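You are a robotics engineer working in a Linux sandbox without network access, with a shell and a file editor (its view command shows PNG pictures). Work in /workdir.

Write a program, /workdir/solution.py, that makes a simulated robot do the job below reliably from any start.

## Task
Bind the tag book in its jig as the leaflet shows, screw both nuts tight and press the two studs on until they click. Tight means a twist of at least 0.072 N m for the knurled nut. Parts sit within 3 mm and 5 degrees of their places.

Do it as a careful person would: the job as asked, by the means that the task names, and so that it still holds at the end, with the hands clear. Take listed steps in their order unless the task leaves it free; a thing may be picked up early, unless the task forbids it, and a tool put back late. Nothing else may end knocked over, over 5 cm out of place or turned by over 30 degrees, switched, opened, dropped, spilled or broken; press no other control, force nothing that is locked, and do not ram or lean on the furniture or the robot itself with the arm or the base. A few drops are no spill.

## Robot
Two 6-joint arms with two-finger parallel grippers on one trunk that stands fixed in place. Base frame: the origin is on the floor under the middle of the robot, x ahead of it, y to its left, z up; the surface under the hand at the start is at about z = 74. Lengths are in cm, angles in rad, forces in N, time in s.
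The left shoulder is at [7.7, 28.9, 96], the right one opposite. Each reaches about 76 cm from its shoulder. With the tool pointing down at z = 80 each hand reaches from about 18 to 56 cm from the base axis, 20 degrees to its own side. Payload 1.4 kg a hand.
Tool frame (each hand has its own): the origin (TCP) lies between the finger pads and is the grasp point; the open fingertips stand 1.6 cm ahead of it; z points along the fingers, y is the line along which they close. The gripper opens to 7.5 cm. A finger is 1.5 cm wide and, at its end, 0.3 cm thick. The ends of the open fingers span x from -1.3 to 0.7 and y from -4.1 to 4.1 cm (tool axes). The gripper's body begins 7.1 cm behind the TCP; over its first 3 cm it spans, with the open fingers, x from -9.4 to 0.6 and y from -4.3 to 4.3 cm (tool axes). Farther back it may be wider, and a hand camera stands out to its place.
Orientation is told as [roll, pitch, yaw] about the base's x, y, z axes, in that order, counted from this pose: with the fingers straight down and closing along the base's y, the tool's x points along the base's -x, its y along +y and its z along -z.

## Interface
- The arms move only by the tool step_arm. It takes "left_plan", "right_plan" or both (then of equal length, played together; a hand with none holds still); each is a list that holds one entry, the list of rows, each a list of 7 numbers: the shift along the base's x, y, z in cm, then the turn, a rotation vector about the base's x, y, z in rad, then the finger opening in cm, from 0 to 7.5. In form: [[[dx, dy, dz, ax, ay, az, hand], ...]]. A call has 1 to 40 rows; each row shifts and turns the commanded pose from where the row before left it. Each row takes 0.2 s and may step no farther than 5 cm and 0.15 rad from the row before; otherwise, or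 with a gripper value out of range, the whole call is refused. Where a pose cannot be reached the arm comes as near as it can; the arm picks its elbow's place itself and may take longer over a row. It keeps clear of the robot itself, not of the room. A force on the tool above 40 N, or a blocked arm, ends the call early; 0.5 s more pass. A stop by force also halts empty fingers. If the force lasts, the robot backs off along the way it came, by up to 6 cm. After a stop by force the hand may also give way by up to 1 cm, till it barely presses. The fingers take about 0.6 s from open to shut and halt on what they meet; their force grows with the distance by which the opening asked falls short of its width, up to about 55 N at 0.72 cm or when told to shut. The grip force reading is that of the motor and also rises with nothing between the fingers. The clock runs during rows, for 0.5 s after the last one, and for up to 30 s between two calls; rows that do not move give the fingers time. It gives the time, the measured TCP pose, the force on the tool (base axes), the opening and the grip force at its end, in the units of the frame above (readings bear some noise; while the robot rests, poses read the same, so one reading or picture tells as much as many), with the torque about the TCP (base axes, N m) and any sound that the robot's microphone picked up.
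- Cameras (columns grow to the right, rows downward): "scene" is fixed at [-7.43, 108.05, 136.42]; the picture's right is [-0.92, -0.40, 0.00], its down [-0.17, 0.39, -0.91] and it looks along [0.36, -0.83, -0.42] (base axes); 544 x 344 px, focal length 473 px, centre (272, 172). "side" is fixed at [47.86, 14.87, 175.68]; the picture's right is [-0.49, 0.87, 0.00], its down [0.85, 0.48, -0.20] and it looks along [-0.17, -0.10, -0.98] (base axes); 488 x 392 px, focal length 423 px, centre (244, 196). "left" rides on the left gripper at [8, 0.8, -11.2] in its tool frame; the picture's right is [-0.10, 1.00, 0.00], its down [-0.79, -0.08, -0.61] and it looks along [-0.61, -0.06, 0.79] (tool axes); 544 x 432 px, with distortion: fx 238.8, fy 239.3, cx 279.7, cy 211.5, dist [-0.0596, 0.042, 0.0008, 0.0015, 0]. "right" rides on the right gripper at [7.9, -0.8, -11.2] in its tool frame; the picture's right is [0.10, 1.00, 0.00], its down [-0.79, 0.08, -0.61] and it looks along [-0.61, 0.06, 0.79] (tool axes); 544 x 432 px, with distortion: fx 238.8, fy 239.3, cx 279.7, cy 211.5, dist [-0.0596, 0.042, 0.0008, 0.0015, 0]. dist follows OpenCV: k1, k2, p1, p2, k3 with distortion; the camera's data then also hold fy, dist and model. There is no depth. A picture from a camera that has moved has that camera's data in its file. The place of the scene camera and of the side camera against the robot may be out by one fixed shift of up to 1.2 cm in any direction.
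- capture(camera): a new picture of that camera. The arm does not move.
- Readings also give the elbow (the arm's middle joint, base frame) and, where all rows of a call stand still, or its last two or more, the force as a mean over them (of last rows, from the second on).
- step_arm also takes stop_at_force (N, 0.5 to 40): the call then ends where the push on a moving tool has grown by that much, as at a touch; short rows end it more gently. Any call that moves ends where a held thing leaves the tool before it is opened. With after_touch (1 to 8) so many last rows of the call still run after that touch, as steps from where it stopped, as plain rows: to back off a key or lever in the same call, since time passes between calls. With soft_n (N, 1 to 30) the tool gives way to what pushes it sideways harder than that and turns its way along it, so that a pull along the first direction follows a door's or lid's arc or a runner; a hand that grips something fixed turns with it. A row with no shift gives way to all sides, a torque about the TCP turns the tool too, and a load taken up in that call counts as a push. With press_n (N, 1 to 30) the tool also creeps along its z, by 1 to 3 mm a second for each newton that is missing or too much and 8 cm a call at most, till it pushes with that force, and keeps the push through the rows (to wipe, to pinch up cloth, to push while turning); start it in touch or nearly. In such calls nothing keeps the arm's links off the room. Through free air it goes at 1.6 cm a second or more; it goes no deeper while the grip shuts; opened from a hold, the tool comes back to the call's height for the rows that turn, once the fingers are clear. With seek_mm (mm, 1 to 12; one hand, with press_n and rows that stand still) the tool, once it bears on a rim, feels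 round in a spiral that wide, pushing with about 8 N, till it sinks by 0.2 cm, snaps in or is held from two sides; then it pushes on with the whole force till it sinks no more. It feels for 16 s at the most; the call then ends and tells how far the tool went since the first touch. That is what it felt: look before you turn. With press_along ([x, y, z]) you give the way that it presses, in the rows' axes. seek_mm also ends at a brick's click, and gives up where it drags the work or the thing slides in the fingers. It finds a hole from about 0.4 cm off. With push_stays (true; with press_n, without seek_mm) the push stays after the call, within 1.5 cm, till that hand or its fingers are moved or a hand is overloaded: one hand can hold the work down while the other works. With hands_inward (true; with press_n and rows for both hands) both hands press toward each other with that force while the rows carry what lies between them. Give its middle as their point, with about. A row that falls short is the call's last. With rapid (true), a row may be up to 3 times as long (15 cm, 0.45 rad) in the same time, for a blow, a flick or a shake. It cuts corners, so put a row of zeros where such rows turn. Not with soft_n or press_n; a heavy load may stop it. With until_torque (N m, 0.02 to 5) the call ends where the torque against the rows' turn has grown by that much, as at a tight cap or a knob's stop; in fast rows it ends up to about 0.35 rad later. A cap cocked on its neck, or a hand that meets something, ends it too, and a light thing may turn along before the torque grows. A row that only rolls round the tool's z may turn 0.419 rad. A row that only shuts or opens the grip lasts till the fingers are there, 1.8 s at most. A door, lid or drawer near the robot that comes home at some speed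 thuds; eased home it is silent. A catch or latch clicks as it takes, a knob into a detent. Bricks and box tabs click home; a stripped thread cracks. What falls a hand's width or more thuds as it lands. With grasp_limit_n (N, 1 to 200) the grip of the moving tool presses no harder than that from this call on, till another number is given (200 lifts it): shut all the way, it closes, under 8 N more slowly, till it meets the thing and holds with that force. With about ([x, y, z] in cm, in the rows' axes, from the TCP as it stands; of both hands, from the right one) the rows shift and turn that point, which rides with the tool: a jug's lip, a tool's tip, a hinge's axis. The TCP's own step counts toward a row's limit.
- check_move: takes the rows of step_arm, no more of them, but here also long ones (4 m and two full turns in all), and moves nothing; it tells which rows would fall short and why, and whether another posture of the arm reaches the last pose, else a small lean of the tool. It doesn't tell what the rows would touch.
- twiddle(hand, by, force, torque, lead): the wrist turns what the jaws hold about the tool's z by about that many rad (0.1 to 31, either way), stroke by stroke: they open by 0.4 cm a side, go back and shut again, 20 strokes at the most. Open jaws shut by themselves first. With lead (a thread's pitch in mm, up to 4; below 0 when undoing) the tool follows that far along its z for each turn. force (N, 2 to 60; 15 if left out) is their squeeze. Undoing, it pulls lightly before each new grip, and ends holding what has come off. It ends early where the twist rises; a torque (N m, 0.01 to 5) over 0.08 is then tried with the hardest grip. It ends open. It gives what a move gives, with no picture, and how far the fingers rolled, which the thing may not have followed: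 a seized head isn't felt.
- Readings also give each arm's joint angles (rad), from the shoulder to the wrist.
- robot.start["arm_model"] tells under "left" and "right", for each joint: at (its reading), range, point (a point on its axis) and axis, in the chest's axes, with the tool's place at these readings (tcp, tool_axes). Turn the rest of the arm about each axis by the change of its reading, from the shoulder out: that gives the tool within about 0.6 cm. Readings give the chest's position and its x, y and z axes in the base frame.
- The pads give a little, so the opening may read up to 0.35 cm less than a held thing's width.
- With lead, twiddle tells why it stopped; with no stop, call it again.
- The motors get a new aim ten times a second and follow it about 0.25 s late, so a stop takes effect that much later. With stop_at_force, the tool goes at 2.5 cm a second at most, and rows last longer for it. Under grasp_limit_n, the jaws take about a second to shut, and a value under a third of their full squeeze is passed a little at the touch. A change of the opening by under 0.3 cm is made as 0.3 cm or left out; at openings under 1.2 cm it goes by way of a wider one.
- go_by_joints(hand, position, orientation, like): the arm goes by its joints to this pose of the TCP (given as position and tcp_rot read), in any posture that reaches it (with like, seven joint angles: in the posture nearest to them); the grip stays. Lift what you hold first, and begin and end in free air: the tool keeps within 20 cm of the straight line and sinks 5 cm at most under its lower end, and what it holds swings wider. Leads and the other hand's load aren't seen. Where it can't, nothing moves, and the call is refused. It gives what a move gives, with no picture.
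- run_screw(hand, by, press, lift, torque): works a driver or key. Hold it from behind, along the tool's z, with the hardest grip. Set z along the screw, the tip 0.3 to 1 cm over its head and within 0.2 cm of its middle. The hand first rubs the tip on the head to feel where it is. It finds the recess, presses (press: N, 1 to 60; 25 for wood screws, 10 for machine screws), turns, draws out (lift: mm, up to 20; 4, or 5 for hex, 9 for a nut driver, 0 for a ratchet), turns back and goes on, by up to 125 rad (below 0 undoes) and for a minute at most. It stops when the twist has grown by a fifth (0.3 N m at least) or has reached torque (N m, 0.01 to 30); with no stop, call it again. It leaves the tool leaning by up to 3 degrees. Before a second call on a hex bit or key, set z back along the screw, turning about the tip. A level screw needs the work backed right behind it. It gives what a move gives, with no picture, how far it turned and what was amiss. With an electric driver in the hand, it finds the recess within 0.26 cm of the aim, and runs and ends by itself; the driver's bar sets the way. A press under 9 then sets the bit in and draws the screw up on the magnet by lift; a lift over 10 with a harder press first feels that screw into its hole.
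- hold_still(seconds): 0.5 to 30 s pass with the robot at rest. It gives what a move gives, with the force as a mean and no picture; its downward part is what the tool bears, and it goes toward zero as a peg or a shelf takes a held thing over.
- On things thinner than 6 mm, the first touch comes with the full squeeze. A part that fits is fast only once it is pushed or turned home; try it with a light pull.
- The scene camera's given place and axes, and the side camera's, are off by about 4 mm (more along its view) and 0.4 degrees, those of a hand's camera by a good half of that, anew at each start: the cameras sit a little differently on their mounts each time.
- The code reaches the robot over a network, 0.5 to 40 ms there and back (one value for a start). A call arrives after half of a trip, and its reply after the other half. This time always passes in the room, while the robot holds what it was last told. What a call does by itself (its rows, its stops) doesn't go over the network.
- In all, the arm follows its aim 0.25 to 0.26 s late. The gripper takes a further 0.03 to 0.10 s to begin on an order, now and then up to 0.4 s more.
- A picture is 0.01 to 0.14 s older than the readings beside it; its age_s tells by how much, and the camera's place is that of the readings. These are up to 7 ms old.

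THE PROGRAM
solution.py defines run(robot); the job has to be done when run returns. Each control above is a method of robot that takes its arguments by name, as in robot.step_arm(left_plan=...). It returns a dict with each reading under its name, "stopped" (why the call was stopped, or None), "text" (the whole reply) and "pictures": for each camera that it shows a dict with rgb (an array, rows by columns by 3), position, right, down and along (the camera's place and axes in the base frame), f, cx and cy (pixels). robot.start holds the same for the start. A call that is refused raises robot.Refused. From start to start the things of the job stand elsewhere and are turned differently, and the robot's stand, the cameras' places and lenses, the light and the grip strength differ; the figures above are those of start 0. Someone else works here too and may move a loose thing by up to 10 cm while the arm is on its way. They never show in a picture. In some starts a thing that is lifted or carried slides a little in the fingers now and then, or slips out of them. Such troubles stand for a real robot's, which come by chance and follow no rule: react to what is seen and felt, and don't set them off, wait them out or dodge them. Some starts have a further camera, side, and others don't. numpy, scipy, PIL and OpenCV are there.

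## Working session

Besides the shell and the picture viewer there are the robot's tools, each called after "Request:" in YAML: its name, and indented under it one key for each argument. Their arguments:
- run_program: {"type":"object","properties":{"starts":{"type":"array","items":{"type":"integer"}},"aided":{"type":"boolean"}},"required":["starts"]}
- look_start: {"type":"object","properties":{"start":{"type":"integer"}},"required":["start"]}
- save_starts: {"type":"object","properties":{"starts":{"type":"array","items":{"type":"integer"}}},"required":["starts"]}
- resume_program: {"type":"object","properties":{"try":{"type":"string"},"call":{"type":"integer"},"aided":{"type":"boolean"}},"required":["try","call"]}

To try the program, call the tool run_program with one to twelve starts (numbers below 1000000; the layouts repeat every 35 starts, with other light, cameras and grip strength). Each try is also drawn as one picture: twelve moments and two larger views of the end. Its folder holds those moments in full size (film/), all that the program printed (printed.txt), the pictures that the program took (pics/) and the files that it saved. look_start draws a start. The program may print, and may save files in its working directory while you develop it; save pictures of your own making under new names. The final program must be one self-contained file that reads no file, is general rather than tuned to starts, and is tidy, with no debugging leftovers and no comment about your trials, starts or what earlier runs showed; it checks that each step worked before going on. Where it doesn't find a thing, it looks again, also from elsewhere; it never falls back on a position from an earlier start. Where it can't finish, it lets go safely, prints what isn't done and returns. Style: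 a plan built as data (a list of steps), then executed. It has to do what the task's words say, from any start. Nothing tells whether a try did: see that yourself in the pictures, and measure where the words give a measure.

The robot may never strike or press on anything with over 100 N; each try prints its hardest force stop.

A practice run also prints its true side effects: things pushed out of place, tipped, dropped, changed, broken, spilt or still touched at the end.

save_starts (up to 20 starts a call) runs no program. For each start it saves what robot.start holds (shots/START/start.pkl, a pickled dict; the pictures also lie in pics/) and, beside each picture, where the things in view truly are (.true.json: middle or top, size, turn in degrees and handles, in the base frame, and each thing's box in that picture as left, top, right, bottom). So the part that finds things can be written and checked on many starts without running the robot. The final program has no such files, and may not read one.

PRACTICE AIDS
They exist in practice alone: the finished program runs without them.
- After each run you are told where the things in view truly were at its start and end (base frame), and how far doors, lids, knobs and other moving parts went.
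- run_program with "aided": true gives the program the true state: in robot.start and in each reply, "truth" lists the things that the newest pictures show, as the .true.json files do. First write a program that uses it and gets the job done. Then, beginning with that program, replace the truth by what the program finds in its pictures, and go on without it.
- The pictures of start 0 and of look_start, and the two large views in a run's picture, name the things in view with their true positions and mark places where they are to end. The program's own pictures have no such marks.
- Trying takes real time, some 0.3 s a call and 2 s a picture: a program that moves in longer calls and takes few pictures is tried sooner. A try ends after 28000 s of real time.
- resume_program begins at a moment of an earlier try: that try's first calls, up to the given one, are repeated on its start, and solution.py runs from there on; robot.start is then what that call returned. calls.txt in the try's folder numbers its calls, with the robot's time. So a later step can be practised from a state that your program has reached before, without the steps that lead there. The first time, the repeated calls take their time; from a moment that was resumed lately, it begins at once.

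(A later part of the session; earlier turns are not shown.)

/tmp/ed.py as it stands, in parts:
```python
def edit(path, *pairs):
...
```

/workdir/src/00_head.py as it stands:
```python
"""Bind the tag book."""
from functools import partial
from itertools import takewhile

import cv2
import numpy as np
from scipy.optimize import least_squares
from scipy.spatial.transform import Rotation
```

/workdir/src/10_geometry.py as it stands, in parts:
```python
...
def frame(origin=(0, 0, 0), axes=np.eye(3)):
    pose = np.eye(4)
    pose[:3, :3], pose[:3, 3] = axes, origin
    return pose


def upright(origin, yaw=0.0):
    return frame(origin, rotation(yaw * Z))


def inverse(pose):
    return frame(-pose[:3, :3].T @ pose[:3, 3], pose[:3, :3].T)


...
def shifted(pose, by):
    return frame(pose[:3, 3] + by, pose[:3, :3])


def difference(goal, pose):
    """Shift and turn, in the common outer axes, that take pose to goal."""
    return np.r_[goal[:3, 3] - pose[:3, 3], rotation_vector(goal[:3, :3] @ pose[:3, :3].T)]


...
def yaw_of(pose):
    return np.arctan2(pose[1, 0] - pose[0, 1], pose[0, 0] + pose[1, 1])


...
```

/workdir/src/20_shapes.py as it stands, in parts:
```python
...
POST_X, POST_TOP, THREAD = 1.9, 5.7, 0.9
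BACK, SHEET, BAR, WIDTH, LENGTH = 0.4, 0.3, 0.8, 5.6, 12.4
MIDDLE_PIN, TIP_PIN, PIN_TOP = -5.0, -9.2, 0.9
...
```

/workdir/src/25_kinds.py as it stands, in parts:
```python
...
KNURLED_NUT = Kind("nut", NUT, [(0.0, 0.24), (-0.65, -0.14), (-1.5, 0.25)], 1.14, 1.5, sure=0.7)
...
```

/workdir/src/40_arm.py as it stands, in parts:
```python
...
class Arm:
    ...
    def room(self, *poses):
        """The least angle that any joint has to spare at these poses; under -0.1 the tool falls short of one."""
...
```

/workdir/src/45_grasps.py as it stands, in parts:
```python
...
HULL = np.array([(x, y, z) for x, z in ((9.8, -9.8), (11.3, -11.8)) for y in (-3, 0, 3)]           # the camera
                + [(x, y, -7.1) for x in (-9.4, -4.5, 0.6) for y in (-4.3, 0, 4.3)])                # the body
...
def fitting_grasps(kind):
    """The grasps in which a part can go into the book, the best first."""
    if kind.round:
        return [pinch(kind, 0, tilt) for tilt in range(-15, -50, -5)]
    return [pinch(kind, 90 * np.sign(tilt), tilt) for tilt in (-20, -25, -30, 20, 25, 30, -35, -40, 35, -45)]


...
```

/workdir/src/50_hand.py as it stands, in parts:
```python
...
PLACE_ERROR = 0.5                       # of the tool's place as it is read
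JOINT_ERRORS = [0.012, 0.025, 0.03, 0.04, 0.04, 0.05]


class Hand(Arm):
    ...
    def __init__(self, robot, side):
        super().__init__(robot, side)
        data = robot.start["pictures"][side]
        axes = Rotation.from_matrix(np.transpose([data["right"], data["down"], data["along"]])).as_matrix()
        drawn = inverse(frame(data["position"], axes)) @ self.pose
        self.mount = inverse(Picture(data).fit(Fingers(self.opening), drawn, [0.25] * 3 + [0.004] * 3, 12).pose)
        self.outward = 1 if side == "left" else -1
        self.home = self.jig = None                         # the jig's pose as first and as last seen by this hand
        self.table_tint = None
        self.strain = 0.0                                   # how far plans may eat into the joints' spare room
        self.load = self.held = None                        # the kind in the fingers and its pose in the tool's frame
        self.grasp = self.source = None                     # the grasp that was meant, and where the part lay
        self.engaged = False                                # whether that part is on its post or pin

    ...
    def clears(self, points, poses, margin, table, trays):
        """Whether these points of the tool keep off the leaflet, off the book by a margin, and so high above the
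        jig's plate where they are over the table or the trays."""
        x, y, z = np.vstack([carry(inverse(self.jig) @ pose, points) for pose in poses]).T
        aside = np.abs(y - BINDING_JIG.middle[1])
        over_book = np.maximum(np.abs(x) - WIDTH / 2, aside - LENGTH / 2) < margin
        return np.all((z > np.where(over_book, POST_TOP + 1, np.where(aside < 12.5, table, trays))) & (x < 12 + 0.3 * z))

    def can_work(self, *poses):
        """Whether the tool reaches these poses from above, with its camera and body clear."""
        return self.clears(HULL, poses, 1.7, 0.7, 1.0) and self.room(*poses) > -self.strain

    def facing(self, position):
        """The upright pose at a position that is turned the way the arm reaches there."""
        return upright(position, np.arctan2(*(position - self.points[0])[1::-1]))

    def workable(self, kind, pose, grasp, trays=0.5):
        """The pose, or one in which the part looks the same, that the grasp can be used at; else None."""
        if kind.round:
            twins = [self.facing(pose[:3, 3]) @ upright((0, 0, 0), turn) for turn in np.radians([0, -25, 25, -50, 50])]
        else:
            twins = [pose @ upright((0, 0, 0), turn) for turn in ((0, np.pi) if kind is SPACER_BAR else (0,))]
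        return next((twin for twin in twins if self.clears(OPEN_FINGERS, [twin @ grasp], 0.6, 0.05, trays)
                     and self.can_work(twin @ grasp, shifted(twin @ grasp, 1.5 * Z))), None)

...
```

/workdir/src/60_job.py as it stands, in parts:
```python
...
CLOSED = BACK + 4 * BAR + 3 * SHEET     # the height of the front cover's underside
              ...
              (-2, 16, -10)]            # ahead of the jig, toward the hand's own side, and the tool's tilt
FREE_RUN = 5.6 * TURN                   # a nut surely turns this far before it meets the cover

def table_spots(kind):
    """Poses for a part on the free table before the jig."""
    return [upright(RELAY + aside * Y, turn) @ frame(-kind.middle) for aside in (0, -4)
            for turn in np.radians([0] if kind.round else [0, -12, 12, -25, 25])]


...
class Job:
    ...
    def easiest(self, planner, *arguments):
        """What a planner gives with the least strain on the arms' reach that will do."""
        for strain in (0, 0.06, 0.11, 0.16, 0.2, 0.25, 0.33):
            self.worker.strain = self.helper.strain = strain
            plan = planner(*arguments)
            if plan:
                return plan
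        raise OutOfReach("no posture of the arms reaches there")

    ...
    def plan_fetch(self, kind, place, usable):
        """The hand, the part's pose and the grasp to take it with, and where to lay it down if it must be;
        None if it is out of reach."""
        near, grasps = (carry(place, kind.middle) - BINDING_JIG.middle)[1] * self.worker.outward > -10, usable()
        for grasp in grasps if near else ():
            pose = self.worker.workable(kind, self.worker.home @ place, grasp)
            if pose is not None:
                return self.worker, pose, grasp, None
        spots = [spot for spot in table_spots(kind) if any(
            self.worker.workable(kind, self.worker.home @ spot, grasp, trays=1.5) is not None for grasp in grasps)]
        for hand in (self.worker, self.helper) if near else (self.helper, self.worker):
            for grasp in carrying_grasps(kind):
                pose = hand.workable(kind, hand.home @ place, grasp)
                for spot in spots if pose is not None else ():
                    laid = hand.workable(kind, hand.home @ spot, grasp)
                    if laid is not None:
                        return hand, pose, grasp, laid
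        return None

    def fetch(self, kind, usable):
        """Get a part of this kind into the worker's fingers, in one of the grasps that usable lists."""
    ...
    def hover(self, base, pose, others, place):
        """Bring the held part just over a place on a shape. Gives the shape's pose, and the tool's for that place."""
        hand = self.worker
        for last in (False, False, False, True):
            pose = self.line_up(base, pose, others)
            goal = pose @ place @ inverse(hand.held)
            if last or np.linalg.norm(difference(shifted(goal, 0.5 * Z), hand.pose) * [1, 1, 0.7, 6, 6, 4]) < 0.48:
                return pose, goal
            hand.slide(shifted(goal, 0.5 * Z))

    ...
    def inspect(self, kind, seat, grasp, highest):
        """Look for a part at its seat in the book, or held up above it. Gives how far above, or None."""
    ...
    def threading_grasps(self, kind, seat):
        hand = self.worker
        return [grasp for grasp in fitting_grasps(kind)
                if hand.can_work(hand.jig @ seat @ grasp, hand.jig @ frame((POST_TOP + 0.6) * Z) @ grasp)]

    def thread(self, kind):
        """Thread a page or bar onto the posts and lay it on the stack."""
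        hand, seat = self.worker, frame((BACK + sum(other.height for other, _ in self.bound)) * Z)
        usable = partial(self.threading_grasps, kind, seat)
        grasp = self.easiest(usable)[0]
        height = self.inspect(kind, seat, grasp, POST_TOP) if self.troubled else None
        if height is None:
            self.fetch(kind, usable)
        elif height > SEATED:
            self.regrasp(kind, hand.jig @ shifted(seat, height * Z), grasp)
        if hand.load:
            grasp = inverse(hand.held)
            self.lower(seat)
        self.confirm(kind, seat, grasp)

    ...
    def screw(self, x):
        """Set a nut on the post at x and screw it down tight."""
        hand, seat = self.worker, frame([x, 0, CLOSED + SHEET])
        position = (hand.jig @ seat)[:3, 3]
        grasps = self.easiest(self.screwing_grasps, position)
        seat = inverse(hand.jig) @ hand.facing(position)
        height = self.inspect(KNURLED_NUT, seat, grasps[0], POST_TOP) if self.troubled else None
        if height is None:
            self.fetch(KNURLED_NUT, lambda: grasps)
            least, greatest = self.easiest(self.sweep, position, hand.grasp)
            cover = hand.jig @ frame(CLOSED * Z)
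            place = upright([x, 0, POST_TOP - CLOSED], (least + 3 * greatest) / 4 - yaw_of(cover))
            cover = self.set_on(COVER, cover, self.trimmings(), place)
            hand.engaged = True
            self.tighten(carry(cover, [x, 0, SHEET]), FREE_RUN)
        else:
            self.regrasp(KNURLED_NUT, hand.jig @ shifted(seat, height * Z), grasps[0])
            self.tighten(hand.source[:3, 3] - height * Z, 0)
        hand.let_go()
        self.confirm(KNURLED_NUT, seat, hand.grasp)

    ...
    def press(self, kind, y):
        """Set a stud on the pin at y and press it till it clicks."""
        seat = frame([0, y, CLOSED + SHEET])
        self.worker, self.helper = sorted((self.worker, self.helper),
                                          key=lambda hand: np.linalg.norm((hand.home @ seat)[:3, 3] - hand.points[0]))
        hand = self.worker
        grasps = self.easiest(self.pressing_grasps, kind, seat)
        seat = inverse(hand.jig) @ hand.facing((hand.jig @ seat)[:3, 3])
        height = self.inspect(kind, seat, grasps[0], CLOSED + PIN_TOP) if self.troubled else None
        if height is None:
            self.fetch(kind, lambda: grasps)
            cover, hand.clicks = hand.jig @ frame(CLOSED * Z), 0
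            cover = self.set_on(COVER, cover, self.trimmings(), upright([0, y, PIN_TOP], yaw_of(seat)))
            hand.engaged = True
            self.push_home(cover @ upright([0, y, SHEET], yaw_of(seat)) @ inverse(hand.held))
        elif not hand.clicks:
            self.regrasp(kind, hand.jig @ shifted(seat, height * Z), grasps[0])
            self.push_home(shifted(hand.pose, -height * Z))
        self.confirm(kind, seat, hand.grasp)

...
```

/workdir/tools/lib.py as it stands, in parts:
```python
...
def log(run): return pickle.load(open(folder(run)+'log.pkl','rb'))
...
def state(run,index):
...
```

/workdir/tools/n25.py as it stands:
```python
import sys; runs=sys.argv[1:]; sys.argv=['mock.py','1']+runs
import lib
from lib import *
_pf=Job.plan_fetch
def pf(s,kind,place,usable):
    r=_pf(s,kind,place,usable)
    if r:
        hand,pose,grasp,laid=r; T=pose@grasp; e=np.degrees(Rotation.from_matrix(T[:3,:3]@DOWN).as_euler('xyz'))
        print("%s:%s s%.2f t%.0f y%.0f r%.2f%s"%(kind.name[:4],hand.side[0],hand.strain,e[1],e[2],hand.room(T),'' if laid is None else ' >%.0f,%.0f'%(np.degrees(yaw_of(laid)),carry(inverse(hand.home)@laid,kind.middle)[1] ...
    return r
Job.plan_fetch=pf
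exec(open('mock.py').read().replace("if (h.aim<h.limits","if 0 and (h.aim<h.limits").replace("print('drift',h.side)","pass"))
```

```bash
cd /workdir/tools; cat > n29.py <<'E'
from lib import *
for run in sys.argv[1:]:
    L=log(run); print(run)
    for e in L:
        if e['kind']=='peck' and e['most']==3: print('  ',e['n'],e['what'][:6],int(e['ok']),e['rubs'],(e['miss'][:3]*10).round(1),(e['miss'][3:]*1000).round().astype(int))
E
python3 n29.py 035:143 035:142 034:122 034:114 034:39 035:152 035:158
```

```text
035:143
   67 spacer 1 0 [-0.5 -0.2 -7.1] [-2 10 -4]
   102 pink p 1 0 [-1.6  0.8 -4.9] [ 9 10 -1]
   150 spacer 1 0 [-1.1 -0.1 -4.9] [20 15  0]
   199 cream  1 0 [-1.2  0.1 -5.3] [10 -4 -3]
   257 spacer 1 0 [-1.   0.5 -4.6] [ 3 17  3]
   304 gold p 1 0 [-0.9  0.8 -5.3] [-5  7  2]
   345 spacer 1 0 [-0.5  0.3 -5.2] [-7  2  0]
   400 front  1 0 [-0.7  0.4 -5.1] [-2 14  2]
035:142
   51 spacer 1 0 [-1.8  0.7 -6.5] [ 14 -10  -2]
   91 pink p 1 1 [-2.   1.1 -7.6] [-1  5  2]
   117 pink p 1 0 [-1.4  0.1 -6.2] [-3 -5 -2]
   155 spacer 0 3 [ 2.1 -1.4  1.9] [-12 -20   3]
   161 spacer 1 0 [-1.3 -0.1 -6.5] [-2  2 -1]
   211 cream  1 0 [-2.2  0.7 -5.8] [  2 -26   2]
   267 spacer 1 0 [-1.3  0.1 -5.2] [  1 -43   0]
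   295 gold p 1 0 [-0.4 -0.3 -3.7] [-7 17  0]
   346 spacer 1 1 [-1.9  0.8 -2.6] [ -2 -24   0]
   406 front  1 0 [-1.4  0.4 -7.4] [ -2 -16   1]
034:122
   70 spacer 1 0 [-0.5  0.2 -3.9] [13 11  2]
   101 pink p 1 0 [-1.   0.6 -5. ] [4 7 3]
   132 spacer 1 0 [-1.5  0.2 -5.8] [13  8 -1]
   192 cream  1 0 [ 0.1  0.7 -4. ] [-14  18   2]
   224 spacer 1 0 [-1.2  0.6 -5.4] [-1 13  0]
   254 gold p 1 1 [-0.3  2.2 -7.5] [28 13  5]
   306 spacer 1 0 [-1.1  0.6 -6.6] [-2 12 -4]
   357 front  1 0 [-1.5  0.1 -4.6] [-3  4  2]
   383 front  1 0 [-1.7  0.7 -8.7] [ 2 13  6]
   409 front  1 0 [-0.9  0.3 -4. ] [-18   6  -1]
034:114
   93 spacer 1 0 [-1.  -0.  -4.6] [14  8 -1]
   166 pink p 1 0 [-1.6  0.5 -3.3] [-22  20   4]
   195 spacer 1 0 [-1.1  0.2 -4.8] [-12  28   2]
034:39
   75 spacer 1 1 [-2.6  2.1 -7.8] [  1 -16  -1]
   134 pink p 1 0 [-0.7  0.6 -8.4] [-9 -7  0]
   168 spacer 1 0 [-0.6  0.2 -4.5] [  5 -11   0]
   223 cream  1 0 [-1.4  0.3 -7. ] [-14 -15  -4]
   254 spacer 1 0 [-1.4  0.8 -6.1] [-12 -14   0]
   280 gold p 1 0 [-1.6  0.6 -5.2] [-11 -19   1]
   336 spacer 1 0 [-1.1  0.  -3.8] [ 13 -24  -1]
   384 front  1 0 [-1.   0.5 -4.3] [-5  9  2]
035:152
   70 spacer 1 0 [-1.4  0.6 -6.4] [-31  30   0]
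   107 pink p 0 3 [ 1.2 -1.   1.5] [12  8 -3]
   120 pink p 1 3 [-2.5  1.5 -5.9] [27 30  2]
   160 spacer 1 0 [-0.7  0.3 -5.1] [13  9  2]
   219 cream  0 3 [1.  0.1 1. ] [19 13 -1]
   226 cream  1 3 [-2.9  1.  -4.7] [26 27 -1]
   283 spacer 1 0 [-0.8  0.  -4.9] [ 1 13 -4]
   309 gold p 1 0 [-0.9  0.7 -4. ] [3 5 4]
   344 spacer 1 0 [-0.5  0.4 -3.4] [6 7 1]
   392 front  1 0 [-0.8  0.1 -3.2] [7 8 3]
035:158
   77 spacer 1 1 [-2.2  1.9 -6.6] [17  6  2]
   117 pink p 0 3 [ 0.7 -1.7  0.2] [-18   9  -1]
   125 pink p 1 1 [-1.3  3.7 -8.1] [-6 32  6]
   162 spacer 1 0 [-0.7  0.4 -7.2] [ 7 17 -1]
   221 cream  0 3 [ 1.9 -1.8  0.5] [-13  -2  -1]
   228 cream  1 0 [-0.3  0.5 -3.3] [ 4 25  0]
   287 spacer 1 0 [-0.5  0.3 -6.5] [18  6 -3]
   316 gold p 1 0 [-1.3  0.9 -7. ] [ 3 25  0]
   352 spacer 1 0 [-1.7  1.4 -7.9] [ 0 20  0]
   412 front  1 0 [-1.   1.1 -6.4] [26 -4 -2]
```

```bash
cd /workdir; cp -r src old/src035; cat tools/ed.py; cat tools/mock.py; cat build.sh
```

```text
def edit(path, *pairs):
    path='/workdir/src/'+path if '/' not in path else path
    s=open(path).read()
    for old,new in pairs:
        if isinstance(old,tuple):
            a=s.index(old[0]); b=s.index(old[1],a+1) if old[1] else len(s); s=s[:a]+new+s[b:]
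        else:
            assert s.count(old)==1,(s.count(old),old); s=s.replace(old,new)
    open(path,'w').write(s)
from lib import *
import time
# ideal robot and ideal pictures: catches code errors and reach gaps. mock.py first_step runs...
def note(k,**d):
    if k=='trouble': print('   trouble',d)
def peek(h): return None
import lib; lib.note,lib.peek=note,peek
class Mock:
    class Refused(Exception): pass
    def __init__(s,job): s.job,s.n,s.rows,s.start=job,0,0,{}; s.cmd={h.side:h.forward(h.aim) for h in (job.worker,job.helper)}; s.q={h.side:h.aim for h in (job.worker,job.helper)}; s.o={'left':7.5,'right':7.5}
    def step_arm(s,**kw):
        s.n+=1; r={'stopped':None,'heard':'snap'}
        for h in (s.job.worker,s.job.helper):
            rows=kw.get(h.side+'_plan',[[]])[0]; assert len(rows)<=40; s.rows+=len(rows)
            for w in rows:
                assert np.isfinite(w).all() and 0<=w[6]<=7.5 and np.linalg.norm(w[:3])<=5 and np.linalg.norm(w[3:6])<=.15
                s.cmd[h.side]=frame(s.cmd[h.side][:3,3]+w[:3],rotation(w[3:6])@s.cmd[h.side][:3,:3]); s.o[h.side]=max(w[6],h.load.width-.1 if h.load else 0)
            if rows:
                a=h.aim-SAG; f=h.friction(h.angles); s.q[h.side]=np.clip(s.q[h.side],a-f*.9,a+f*.9)
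                if np.linalg.norm(difference(s.cmd[h.side],h.forward(h.aim)))>.02: print('drift',h.side)
                if (h.aim<h.limits[0]+[0,0,.05,0,0,0]).any() or (h.aim>h.limits[1]).any(): print('limit',h.side,h.aim)
            p=h.forward(s.q[h.side]); q=np.zeros(7); q[MOVING]=s.q[h.side]
            r.update({h.side+'_position':p[:3,3]-h.shift,h.side+'_tcp_rot':Rotation.from_matrix(p[:3,:3]@DOWN).as_euler('xyz'),h.side+'_joint angles':q,h.side+'_opening':s.o[h.side],h.side+'_ft_torque':[0,0,.3 if s.n%17<2 else .1]})
        return r
class Pic:
    def __init__(s,h): s.camera=h.pose@h.mount; h.robot.n+=1
    def fit(s,shape,e,*a,**k): return Fit(e,backed=.95)
    def fit_loose(s,kind,e,*a,**k): return Fit(e,backed=.95)
    def refit(s,shape,e,*a,**k): return Fit(e,backed=.95)
    def search(s,*a,**k): return []
    def resembles(s,*a): return True
Hand.look=lambda h: Pic(h)
Hand.gauge=lambda h,k,p,o: p
_p=Hand.peck
def peck(h,goal,*a): r=_p(h,goal,*a); h.hoist(goal[2,3]-.35); return r
_s=Job.slips_on
def slips(j,goal,*a): h=j.worker.held; _s(j,goal,*a); j.worker.correct_range(.1); j.worker.held=h; j.worker.hoist(goal[2,3]-.35); return True
Job.slips_on=slips
Hand.peck=peck; Job.hunts=0
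if __name__=='__main__':
  for r in sys.argv[2:]:
    j=state(r,1); m=Mock(j); j.worker.robot=j.helper.robot=m; out=[]; t0=time.process_time()
    new=Job.__new__(Job)
    L=log(r); T={(t['name'],tuple(t['centre'])):t for e in L if e['kind'] in('start','call') and e['n']<27 for t in e['r'].get('truth',[])}
    j.loose=[s for s in j.loose if s.backed>.76 and not s.kind.round]; jt=[t for t in T.values() if t['name']=='back cover'][0]['centre']
    for t in T.values():
        for K in (KNURLED_NUT,ROSE_STUD,JEWEL_STUD):
            if K.name.split()[0] in t['name'].split(): j.loose.append(Sighting(K,frame([t['centre'][0]-jt[0],t['centre'][1]-jt[1]-5.3,TRAY-PLATE]),.9))
    for h in (j.worker,j.helper): h.rubbing=.8; h.strain=0; h.limits[0,2]=STRAIGHT_ELBOW
    for k,(text,action,*args) in enumerate(PLAN):
        if k==0: continue
        if k<int(sys.argv[1]): j.bound.append((args[0],frame((BACK+sum(o.height for o,_ in j.bound))*Z))); continue
        n=m.n; ok=j.attempt(text,action,args); out.append('%d%s%s'%(m.n-n,j.worker.side[0],'' if ok else '!'))
        if not ok: break
    print(r,out,'rows',m.rows,'cpu %d'%(time.process_time()-t0))
#!/bin/bash
# usage: build.sh [python lines]  -> dev build
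cd /workdir; (cat src/[0-6]*.py exp/dev.py; for l in "$@"; do echo "$l"; done) > solution.py; python3 -m py_compile solution.py && wc -l solution.py
```

```bash
cd /workdir/tools; python3 - <<'E'
from ed import edit
edit('60_job.py',
("""        for strain in (0, 0.06, 0.11, 0.16, 0.2, 0.25, 0.33):
            self.worker.strain = self.helper.strain = strain
""","""        for strain in STRAINS:
            self.worker.strain = self.helper.strain = strain
"""),
("""FREE_RUN = 5.6""","""STRAINS = ([Strain(level, level) for level in (0, 0.06, 0.11, 0.16, 0.2)]
           + [Strain(level, 0.2) for level in (0.25, 0.33, 0.42, 0.5)] + [Strain(0.5, 0.33)])
FREE_RUN = 5.6"""),
("""            goal = pose @ place @ inverse(hand.held)
            if last or np.linalg.norm(difference(shifted(goal, 0.5 * Z), hand.pose) * [1, 1, 0.7, 6, 6, 4]) < 0.48:
                return pose, goal
""","""            goal = pose @ place @ inverse(hand.held)
            if last or np.linalg.norm(difference(shifted(goal, 0.5 * Z), hand.pose) * [1, 1, 0.7, 6, 6, 4]) < 0.48:
                return pose, shifted(goal, (goal - hand.pose)[:3, :3] @ hand.held[:3, 3])
"""))
edit('50_hand.py',
("""JOINT_ERRORS = [0.012, 0.025, 0.03, 0.04, 0.04, 0.05]
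""","""JOINT_ERRORS = [0.012, 0.025, 0.03, 0.04, 0.04, 0.05]
Strain = namedtuple("Strain", "book table")     # how far plans may eat into the joints' spare room there
"""),
("""        self.strain = 0.0                                   # how far plans may eat into the joints' spare room
""","""        self.strain = Strain(0, 0)
"""),
("""    def can_work(self, *poses):""","""    def can_work(self, *poses, where="book"):"""),
("""self.room(*poses) > -self.strain""","""self.room(*poses) > -getattr(self.strain, where)"""),
("""shifted(twin @ grasp, 1.5 * Z))), None)""","""shifted(twin @ grasp, 1.5 * Z), where="table")), None)"""))
edit('00_head.py',("from functools","from collections import namedtuple\nfrom functools"))
E
sed -i 's/s%.2f t%.0f/s%s t%.0f/; s/hand.side\[0\],hand.strain,/hand.side[0],"%.2f,%.2f"%hand.strain,/' n25.py; sed -i 's/h.strain=0;/h.strain=Strain(0,0);/' mock.py
python3 n25.py 035:169 035:143 035:142
```

```text
spac:r s0.42,0.20 t-20 y89 r0.11 >-11,-6 | spac:l s0.42,0.20 t30 y79 r0.07 | pink:l s0.42,0.20 t25 y97 r-0.02 | spac:r s0.42,0.20 t-20 y-97 r0.52 >-11,-6 | spac:l s0.42,0.20 t30 y79 r0.07 | crea:r s0.42,0.20 t-20 y84 r0.50 >1,-6 | crea:l s0.42,0.20 t25 y91 r-0.15 | limit left [0.432 0.996 1.442 0.68  1.145 2.068]
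limit left [0.432 0.996 1.442 0.655 1.145 2.074]
limit left [0.427 1.012 1.431 0.663 1.156 2.066]
limit left [0.427 1.012 1.431 0.663 1.156 2.066]
spac:l s0.42,0.20 t30 y100 r0.46 | gold:l s0.42,0.20 t25 y97 r0.32 | spac:l s0.42,0.20 t-20 y-87 r-0.13 >169,-6 | spac:l s0.42,0.20 t30 y79 r0.07 | fron:r s0.42,0.20 t-20 y84 r0.26 >1,-6 | fron:l s0.42,0.20 t25 y91 r-0.15 | limit left [0.432 0.991 1.44  0.679 1.146 2.067]
limit left [0.432 0.991 1.44  0.657 1.146 2.073]
limit left [0.427 1.007 1.431 0.663 1.155 2.066]
limit left [0.427 1.007 1.431 0.663 1.155 2.066]
While trying to screw the far nut tight: no nut is to be seen
   trouble {'text': 'no nut is to be seen'}
While trying to screw the near nut tight: no nut is to be seen
   trouble {'text': 'no nut is to be seen'}
rose:l s0.00,0.00 t-35 y-7 r0.21 >-41,-6 | rose:r s0.00,0.00 t-30 y33 r0.96 | jewe:r s0.00,0.00 t-25 y-3 r0.21 | 035:169 ['51l', '31l', '51l', '52l', '31l', '31l', '48l', '52l', '101l', '102l', '50r', '31r', '6r'] rows 3367 cpu 51
spac:r s0.16,0.16 t-20 y95 r-0.08 >-12,-6 | spac:l s0.16,0.16 t30 y77 r0.06 | pink:l s0.06,0.06 t35 y95 r0.20 | spac:r s0.16,0.16 t-20 y89 r0.15 >-12,-6 | spac:l s0.16,0.16 t30 y77 r0.06 | crea:r s0.16,0.16 t-20 y90 r0.41 >-12,-10 | crea:l s0.16,0.16 t30 y77 r0.10 | spac:l s0.16,0.16 t30 y91 r-0.11 | gold:l s0.16,0.16 t30 y95 r0.52 | spac:l s0.16,0.16 t30 y97 r0.64 | fron:r s0.16,0.16 t-20 y90 r0.26 >-12,-10 | fron:l s0.16,0.16 t30 y77 r0.10 | nut:l s0.00,0.00 t-40 y-12 r0.61 | nut:r s0.00,0.00 t-25 y5 r0.30 >33,-6 | nut:l s0.00,0.00 t-40 y-43 r1.05 | rose:l s0.00,0.00 t-25 y-5 r0.09 >-43,-6 | rose:r s0.00,0.00 t-30 y33 r0.96 | jewe:r s0.00,0.00 t-25 y-2 r0.26 | 035:143 ['46l', '26l', '46l', '46l', '26l', '26l', '26l', '46l', '211l', '221l', '50r', '30r', '6r'] rows 4879 cpu 19
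spac:l s0.16,0.16 t30 y-91 r0.16 | pink:l s0.16,0.16 t30 y93 r-0.12 | spac:l s0.16,0.16 t30 y95 r0.45 | crea:r s0.16,0.16 t-20 y84 r0.69 >0,-10 | crea:l s0.16,0.16 t30 y89 r-0.03 | spac:r s0.16,0.16 t-20 y-97 r0.32 >0,-7 | spac:l s0.16,0.16 t30 y89 r-0.13 | gold:l s0.16,0.16 t30 y93 r0.55 | spac:r s0.16,0.16 t-20 y-91 r0.41 >0,-7 | spac:l s0.16,0.16 t30 y89 r-0.13 | fron:r s0.16,0.16 t-20 y84 r0.34 >0,-10 | fron:l s0.16,0.16 t30 y89 r-0.03 | nut:l s0.00,0.00 t-40 y-7 r0.69 | nut:r s0.00,0.00 t-25 y10 r0.23 >38,-7 | nut:l s0.00,0.00 t-35 y-38 r1.06 | rose:l s0.00,0.00 t-35 y0 r0.54 | jewe:r s0.00,0.00 t-30 y4 r0.53 | 035:142 ['27l', '26l', '26l', '47l', '47l', '26l', '47l', '45l', '209l', '187l', '30l', '32r', '6r'] rows 4817 cpu 19
```

```bash
cd /workdir/tools; cat > n30.py <<'E'
from lib import *
job=state(sys.argv[1],1)
for h in (job.worker,job.helper):
  h.strain=Strain(0,0)
  for x in (POST_X,-POST_X):
    position=(h.jig@frame([x,0,CLOSED+SHEET]))[:3,3]
    print(h.side,x,'facing',np.degrees(yaw_of(h.facing(position))))
    for g,t in zip(fitting_grasps(KNURLED_NUT),range(-15,-50,-5)):
        m=yaw_of(h.facing(position))
        print(t,' '.join('%5.2f%s'%(h.room(P),' ' if h.clears(HULL,[P],1.7,.7,1.) else '*') for a in range(-60,61,10) for P in [upright(position+Z/2,m+np.radians(a))@g]), [h.workable(KNURLED_NUT,h.home@s,g,trays=1.5) is not None for s in table_spots(KNURLED_NUT)])
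E
python3 n30.py 035:169
```

```text
left 1.9 facing -27.02435475342193
-15 -0.99  -0.97  -0.95  -0.93  -0.92  -0.91  -0.91  -0.91  -0.92  -0.93  -0.95  -0.97  -1.00  [False, False]
-20 -0.90  -0.84  -0.80  -0.76  -0.74  -0.72  -0.72  -0.72  -0.74  -0.77  -0.80  -0.85  -0.90  [True, False]
-25 -0.80  -0.72  -0.65  -0.60  -0.56  -0.53  -0.53  -0.53  -0.56  -0.60  -0.66  -0.72  -0.80  [True, True]
-30 -0.70  -0.60  -0.51  -0.43  -0.38  -0.35  -0.33  -0.35  -0.38  -0.44  -0.51  -0.60  -0.71  [True, True]
-35 -0.61  -0.48  -0.37  -0.27  -0.20  -0.16  -0.14  -0.16  -0.20  -0.28  -0.37  -0.49  -0.62  [True, True]
-40 -0.52  -0.37  -0.23  -0.11   0.05   0.13   0.15   0.12   0.04  -0.12  -0.23  -0.37  -0.53  [True, True]
-45 -0.44  -0.26  -0.09   0.15   0.28   0.34   0.37   0.34   0.27   0.14  -0.10  -0.27  -0.45  [False, False]
left -1.9 facing -28.801958287388537
-15 -0.69  -0.67  -0.65  -0.63  -0.62  -0.61  -0.61  -0.61  -0.62  -0.63  -0.65  -0.67  -0.70  [False, False]
-20 -0.60  -0.55  -0.50  -0.47  -0.44  -0.42  -0.42  -0.42  -0.44  -0.47  -0.50  -0.55  -0.60  [True, False]
-25 -0.51  -0.43  -0.36  -0.30  -0.26  -0.24  -0.23  -0.24  -0.26  -0.31  -0.36  -0.43  -0.51  [True, True]
-30 -0.42  -0.31  -0.22  -0.15  -0.08  -0.00   0.02  -0.01  -0.08  -0.15  -0.22  -0.32  -0.42  [True, True]
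-35 -0.34  -0.20  -0.07   0.11   0.21   0.27   0.29   0.27   0.21   0.11  -0.07  -0.21  -0.34  [True, True]
-40 -0.26  -0.10   0.17   0.32   0.41   0.46   0.48   0.46   0.41   0.32   0.16  -0.10  -0.26  [True, True]
-45 -0.18   0.11   0.33   0.48   0.57   0.62   0.64   0.62   0.57   0.48   0.33   0.10  -0.19  [False, False]
right 1.9 facing 30.912646655049144
-15 -0.84  -0.81  -0.79  -0.77  -0.76  -0.75  -0.75  -0.75  -0.76  -0.77  -0.79  -0.81  -0.84  [True, True]
-20 -0.74  -0.69  -0.65  -0.61  -0.58  -0.57  -0.56  -0.57  -0.58  -0.61  -0.64  -0.69  -0.74  [True, True]
-25 -0.65  -0.57  -0.50  -0.45  -0.41  -0.38  -0.37  -0.38  -0.40  -0.44  -0.50  -0.57  -0.64  [True, True]
-30 -0.56  -0.46  -0.36  -0.29  -0.23  -0.20  -0.18  -0.19  -0.23  -0.28  -0.36  -0.45  -0.55  [True, True]
-35 -0.47  -0.34  -0.23  -0.13  -0.01   0.07   0.10   0.08   0.00  -0.12  -0.22  -0.33  -0.46  [True, True]
-40 -0.39  -0.23  -0.08   0.13   0.25   0.32   0.34   0.32   0.26   0.15  -0.06  -0.22  -0.38  [True, True]
-45 -0.31  -0.13   0.15   0.33   0.44   0.50   0.52   0.50   0.45   0.34   0.17  -0.12  -0.30  [False, False]
right -1.9 facing 32.772748221284225
-15 -0.56  -0.54  -0.51  -0.49  -0.48  -0.47  -0.47  -0.47  -0.48  -0.49  -0.51  -0.53  -0.56  [True, True]
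-20 -0.47  -0.42  -0.37  -0.33  -0.31  -0.29  -0.28  -0.29  -0.31  -0.33  -0.37  -0.41  -0.47  [True, True]
-25 -0.38  -0.30  -0.23  -0.18  -0.13  -0.11  -0.09  -0.10  -0.13  -0.17  -0.23  -0.30  -0.38  [True, True]
-30 -0.30  -0.19  -0.09   0.07   0.16   0.21   0.23   0.21   0.16   0.08  -0.07  -0.18  -0.29  [True, True]
-35 -0.22  -0.06   0.16   0.29   0.38   0.42   0.44   0.43   0.38   0.30   0.17  -0.04  -0.21  [True, True]
-40 -0.15   0.13   0.33   0.46   0.55   0.59   0.61   0.60   0.55   0.47   0.35   0.16  -0.13  [True, True]
-45 -0.05   0.28   0.47   0.60   0.69   0.74   0.75   0.74   0.69   0.61   0.49   0.30  -0.00  [False, False]
```

```bash
cd /workdir/tools; python3 - <<'E'
from ed import edit
edit('60_job.py',
("""        grasps = self.easiest(self.screwing_grasps, position)
        seat = inverse(hand.jig) @ hand.facing(position)
        height = self.inspect(KNURLED_NUT, seat, grasps[0], POST_TOP) if self.troubled else None
        if height is None:
            self.fetch(KNURLED_NUT, lambda: grasps)
""","""        seat, usable = inverse(hand.jig) @ hand.facing(position), partial(self.screwing_grasps, position)
        grasp = self.easiest(usable)[0]
        height = self.inspect(KNURLED_NUT, seat, grasp, POST_TOP) if self.troubled else None
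        if height is None:
            self.fetch(KNURLED_NUT, usable)
"""),
("hand.jig @ shifted(seat, height * Z), grasps[0])\n            self.tighten","hand.jig @ shifted(seat, height * Z), grasp)\n            self.tighten"),
("""        grasps = self.easiest(self.pressing_grasps, kind, seat)
        seat = inverse(hand.jig) @ hand.facing((hand.jig @ seat)[:3, 3])
        height = self.inspect(kind, seat, grasps[0], CLOSED + PIN_TOP) if self.troubled else None
        if height is None:
            self.fetch(kind, lambda: grasps)
""","""        seat, usable = inverse(hand.jig) @ hand.facing((hand.jig @ seat)[:3, 3]), partial(self.pressing_grasps, kind, seat)
        grasp = self.easiest(usable)[0]
        height = self.inspect(kind, seat, grasp, CLOSED + PIN_TOP) if self.troubled else None
        if height is None:
            self.fetch(kind, usable)
"""),
("hand.jig @ shifted(seat, height * Z), grasps[0])\n            self.push_home","hand.jig @ shifted(seat, height * Z), grasp)\n            self.push_home"),
("""        return [grasp for grasp in fitting_grasps(kind)
                if hand.can_work(hand.jig @ seat @ grasp, hand.jig @ frame((POST_TOP + 0.6) * Z) @ grasp)]
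""","""        grasps = [grasp for grasp in fitting_grasps(kind)
                  if hand.can_work(hand.jig @ seat @ grasp, hand.jig @ frame((POST_TOP + 0.6) * Z) @ grasp)]
        return sorted(grasps, key=lambda grasp: -min(hand.room(hand.jig @ seat @ grasp), -0.15))
"""))
E
python3 n25.py 035:169; cd ..; ./build.sh "MOST=2000"
```

```text
spac:r s0.42,0.20 t-20 y89 r0.11 >-11,-6 | spac:l s0.42,0.20 t30 y79 r0.07 | pink:l s0.42,0.20 t-45 y-83 r0.04 | spac:r s0.42,0.20 t-20 y-97 r0.52 >-11,-6 | spac:l s0.42,0.20 t30 y79 r0.07 | crea:r s0.42,0.20 t-20 y84 r0.50 >1,-6 | crea:l s0.42,0.20 t-40 y-89 r0.75 | spac:l s0.42,0.20 t30 y100 r0.46 | gold:l s0.42,0.20 t-45 y-83 r0.61 | spac:l s0.42,0.20 t-20 y-87 r-0.13 >169,-6 | spac:l s0.42,0.20 t30 y79 r0.07 | fron:r s0.42,0.20 t-20 y84 r0.26 >1,-6 | fron:l s0.42,0.20 t25 y91 r-0.15 | limit left [0.432 0.991 1.44  0.679 1.146 2.067]
limit left [0.432 0.991 1.44  0.657 1.146 2.073]
limit left [0.427 1.006 1.431 0.663 1.155 2.066]
limit left [0.427 1.006 1.431 0.663 1.155 2.066]
nut:l s0.16,0.16 t-40 y-14 r0.27 | nut:r s0.00,0.00 t-25 y3 r0.18 >33,-6 | nut:l s0.00,0.00 t-40 y-41 r0.89 | rose:l s0.00,0.00 t-35 y-7 r0.21 >-41,-6 | rose:r s0.00,0.00 t-30 y33 r0.96 | jewe:r s0.00,0.00 t-25 y-3 r0.21 | 035:169 ['51l', '31l', '51l', '50l', '32l', '31l', '47l', '52l', '273l', '255l', '50r', '31r', '6r'] rows 5493 cpu 44
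1674 solution.py
```

```bash
cd /workdir/tools; python3 - <<'E'
from ed import edit
edit('60_job.py',
("""        spots = [spot for spot in table_spots(kind) if any(
            self.worker.workable(kind, self.worker.home @ spot, grasp, trays=1.5) is not None for grasp in grasps)]
""","""        spots = [spot for grasp in grasps[:4] for spot in table_spots(kind)
                 if self.worker.workable(kind, self.worker.home @ spot, grasp, trays=1.5) is not None]
"""))
edit('45_grasps.py',("-35, -40, 35, -45)]","-35, -40, 35)]"))
E
python3 n25.py 035:169 035:143 035:168; cd ..; ./build.sh "MOST=2000"
```

```text
spac:r s0.42,0.20 t-20 y89 r0.11 >-11,-6 | spac:l s0.42,0.20 t30 y79 r0.07 | pink:l s0.42,0.20 t30 y97 r-0.01 | spac:r s0.42,0.20 t-20 y-97 r0.52 >-11,-6 | spac:l s0.42,0.20 t30 y79 r0.07 | crea:r s0.42,0.20 t-20 y84 r0.50 >-11,-10 | crea:l s0.42,0.20 t30 y79 r0.10 | spac:l s0.42,0.20 t30 y100 r0.46 | gold:l s0.42,0.20 t30 y97 r0.34 | spac:l s0.42,0.20 t-20 y-87 r-0.13 >169,-6 | spac:l s0.42,0.20 t30 y79 r0.07 | fron:r s0.42,0.20 t-20 y84 r0.26 >-11,-10 | fron:l s0.42,0.20 t30 y79 r0.10 | nut:l s0.16,0.16 t-40 y-14 r0.27 | nut:r s0.00,0.00 t-25 y3 r0.18 >33,-6 | nut:l s0.00,0.00 t-40 y-41 r0.89 | rose:l s0.00,0.00 t-35 y-7 r0.21 >-41,-6 | rose:r s0.00,0.00 t-30 y33 r0.96 | jewe:r s0.00,0.00 t-25 y-3 r0.21 | 035:169 ['51l', '31l', '51l', '51l', '31l', '31l', '48l', '51l', '273l', '255l', '50r', '31r', '6r'] rows 5454 cpu 46
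spac:r s0.16,0.16 t-20 y95 r-0.08 >-12,-6 | spac:l s0.16,0.16 t30 y77 r0.06 | pink:l s0.06,0.06 t35 y95 r0.20 | spac:r s0.16,0.16 t-20 y89 r0.15 >-12,-6 | spac:l s0.16,0.16 t30 y77 r0.06 | crea:r s0.16,0.16 t-20 y90 r0.41 >-12,-10 | crea:l s0.16,0.16 t30 y77 r0.10 | spac:l s0.16,0.16 t30 y91 r-0.11 | gold:l s0.16,0.16 t30 y95 r0.52 | spac:l s0.16,0.16 t30 y97 r0.64 | fron:r s0.16,0.16 t-20 y90 r0.26 >-12,-10 | fron:l s0.16,0.16 t30 y77 r0.10 | nut:l s0.00,0.00 t-40 y-12 r0.61 | nut:r s0.00,0.00 t-25 y5 r0.30 >33,-6 | nut:l s0.00,0.00 t-40 y-43 r1.05 | rose:l s0.00,0.00 t-25 y-5 r0.09 >-43,-6 | rose:r s0.00,0.00 t-30 y33 r0.96 | jewe:r s0.00,0.00 t-25 y-2 r0.26 | 035:143 ['46l', '26l', '46l', '46l', '26l', '26l', '26l', '46l', '211l', '221l', '50r', '30r', '6r'] rows 4879 cpu 21
spac:l s0.00,0.00 t-20 y86 r0.78 | pink:l s0.00,0.00 t-20 y-89 r0.19 | spac:l s0.00,0.00 t-20 y93 r0.74 | crea:r s0.00,0.00 t-20 y85 r0.73 >0,-6 | crea:l s0.00,0.00 t-20 y-90 r0.68 | spac:r s0.00,0.00 t-20 y90 r0.38 >0,-7 | spac:l s0.00,0.00 t-20 y-90 r0.82 | gold:l s0.00,0.00 t-20 y-90 r0.12 | spac:r s0.00,0.00 t-20 y-95 r0.21 >0,-7 | spac:l s0.00,0.00 t-20 y-90 r0.82 | fron:r s0.00,0.00 t-20 y86 r0.75 >0,-6 | fron:l s0.00,0.00 t-20 y-90 r0.68 | nut:l s0.00,0.00 t-15 y-3 r0.72 | nut:r s0.00,0.00 t-20 y16 r0.71 >51,-7 | nut:l s0.00,0.00 t-15 y-43 r0.85 | rose:l s0.00,0.00 t-20 y5 r0.81 | jewe:r s0.00,0.00 t-20 y9 r0.80 >51,-7 | jewe:l s0.00,0.00 t-15 y-43 r0.85 | 035:168 ['27l', '26l', '30l', '48l', '47l', '27l', '49l', '46l', '131l', '120l', '25l', '50l', '6l'] rows 4357 cpu 9
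1674 solution.py
```

```bash
cd /workdir; sed -i 's/for grasp in grasps\[:4\] for spot/for grasp in grasps for spot/' src/60_job.py; ./build.sh "MOST=2000"
```

```text
1674 solution.py
```

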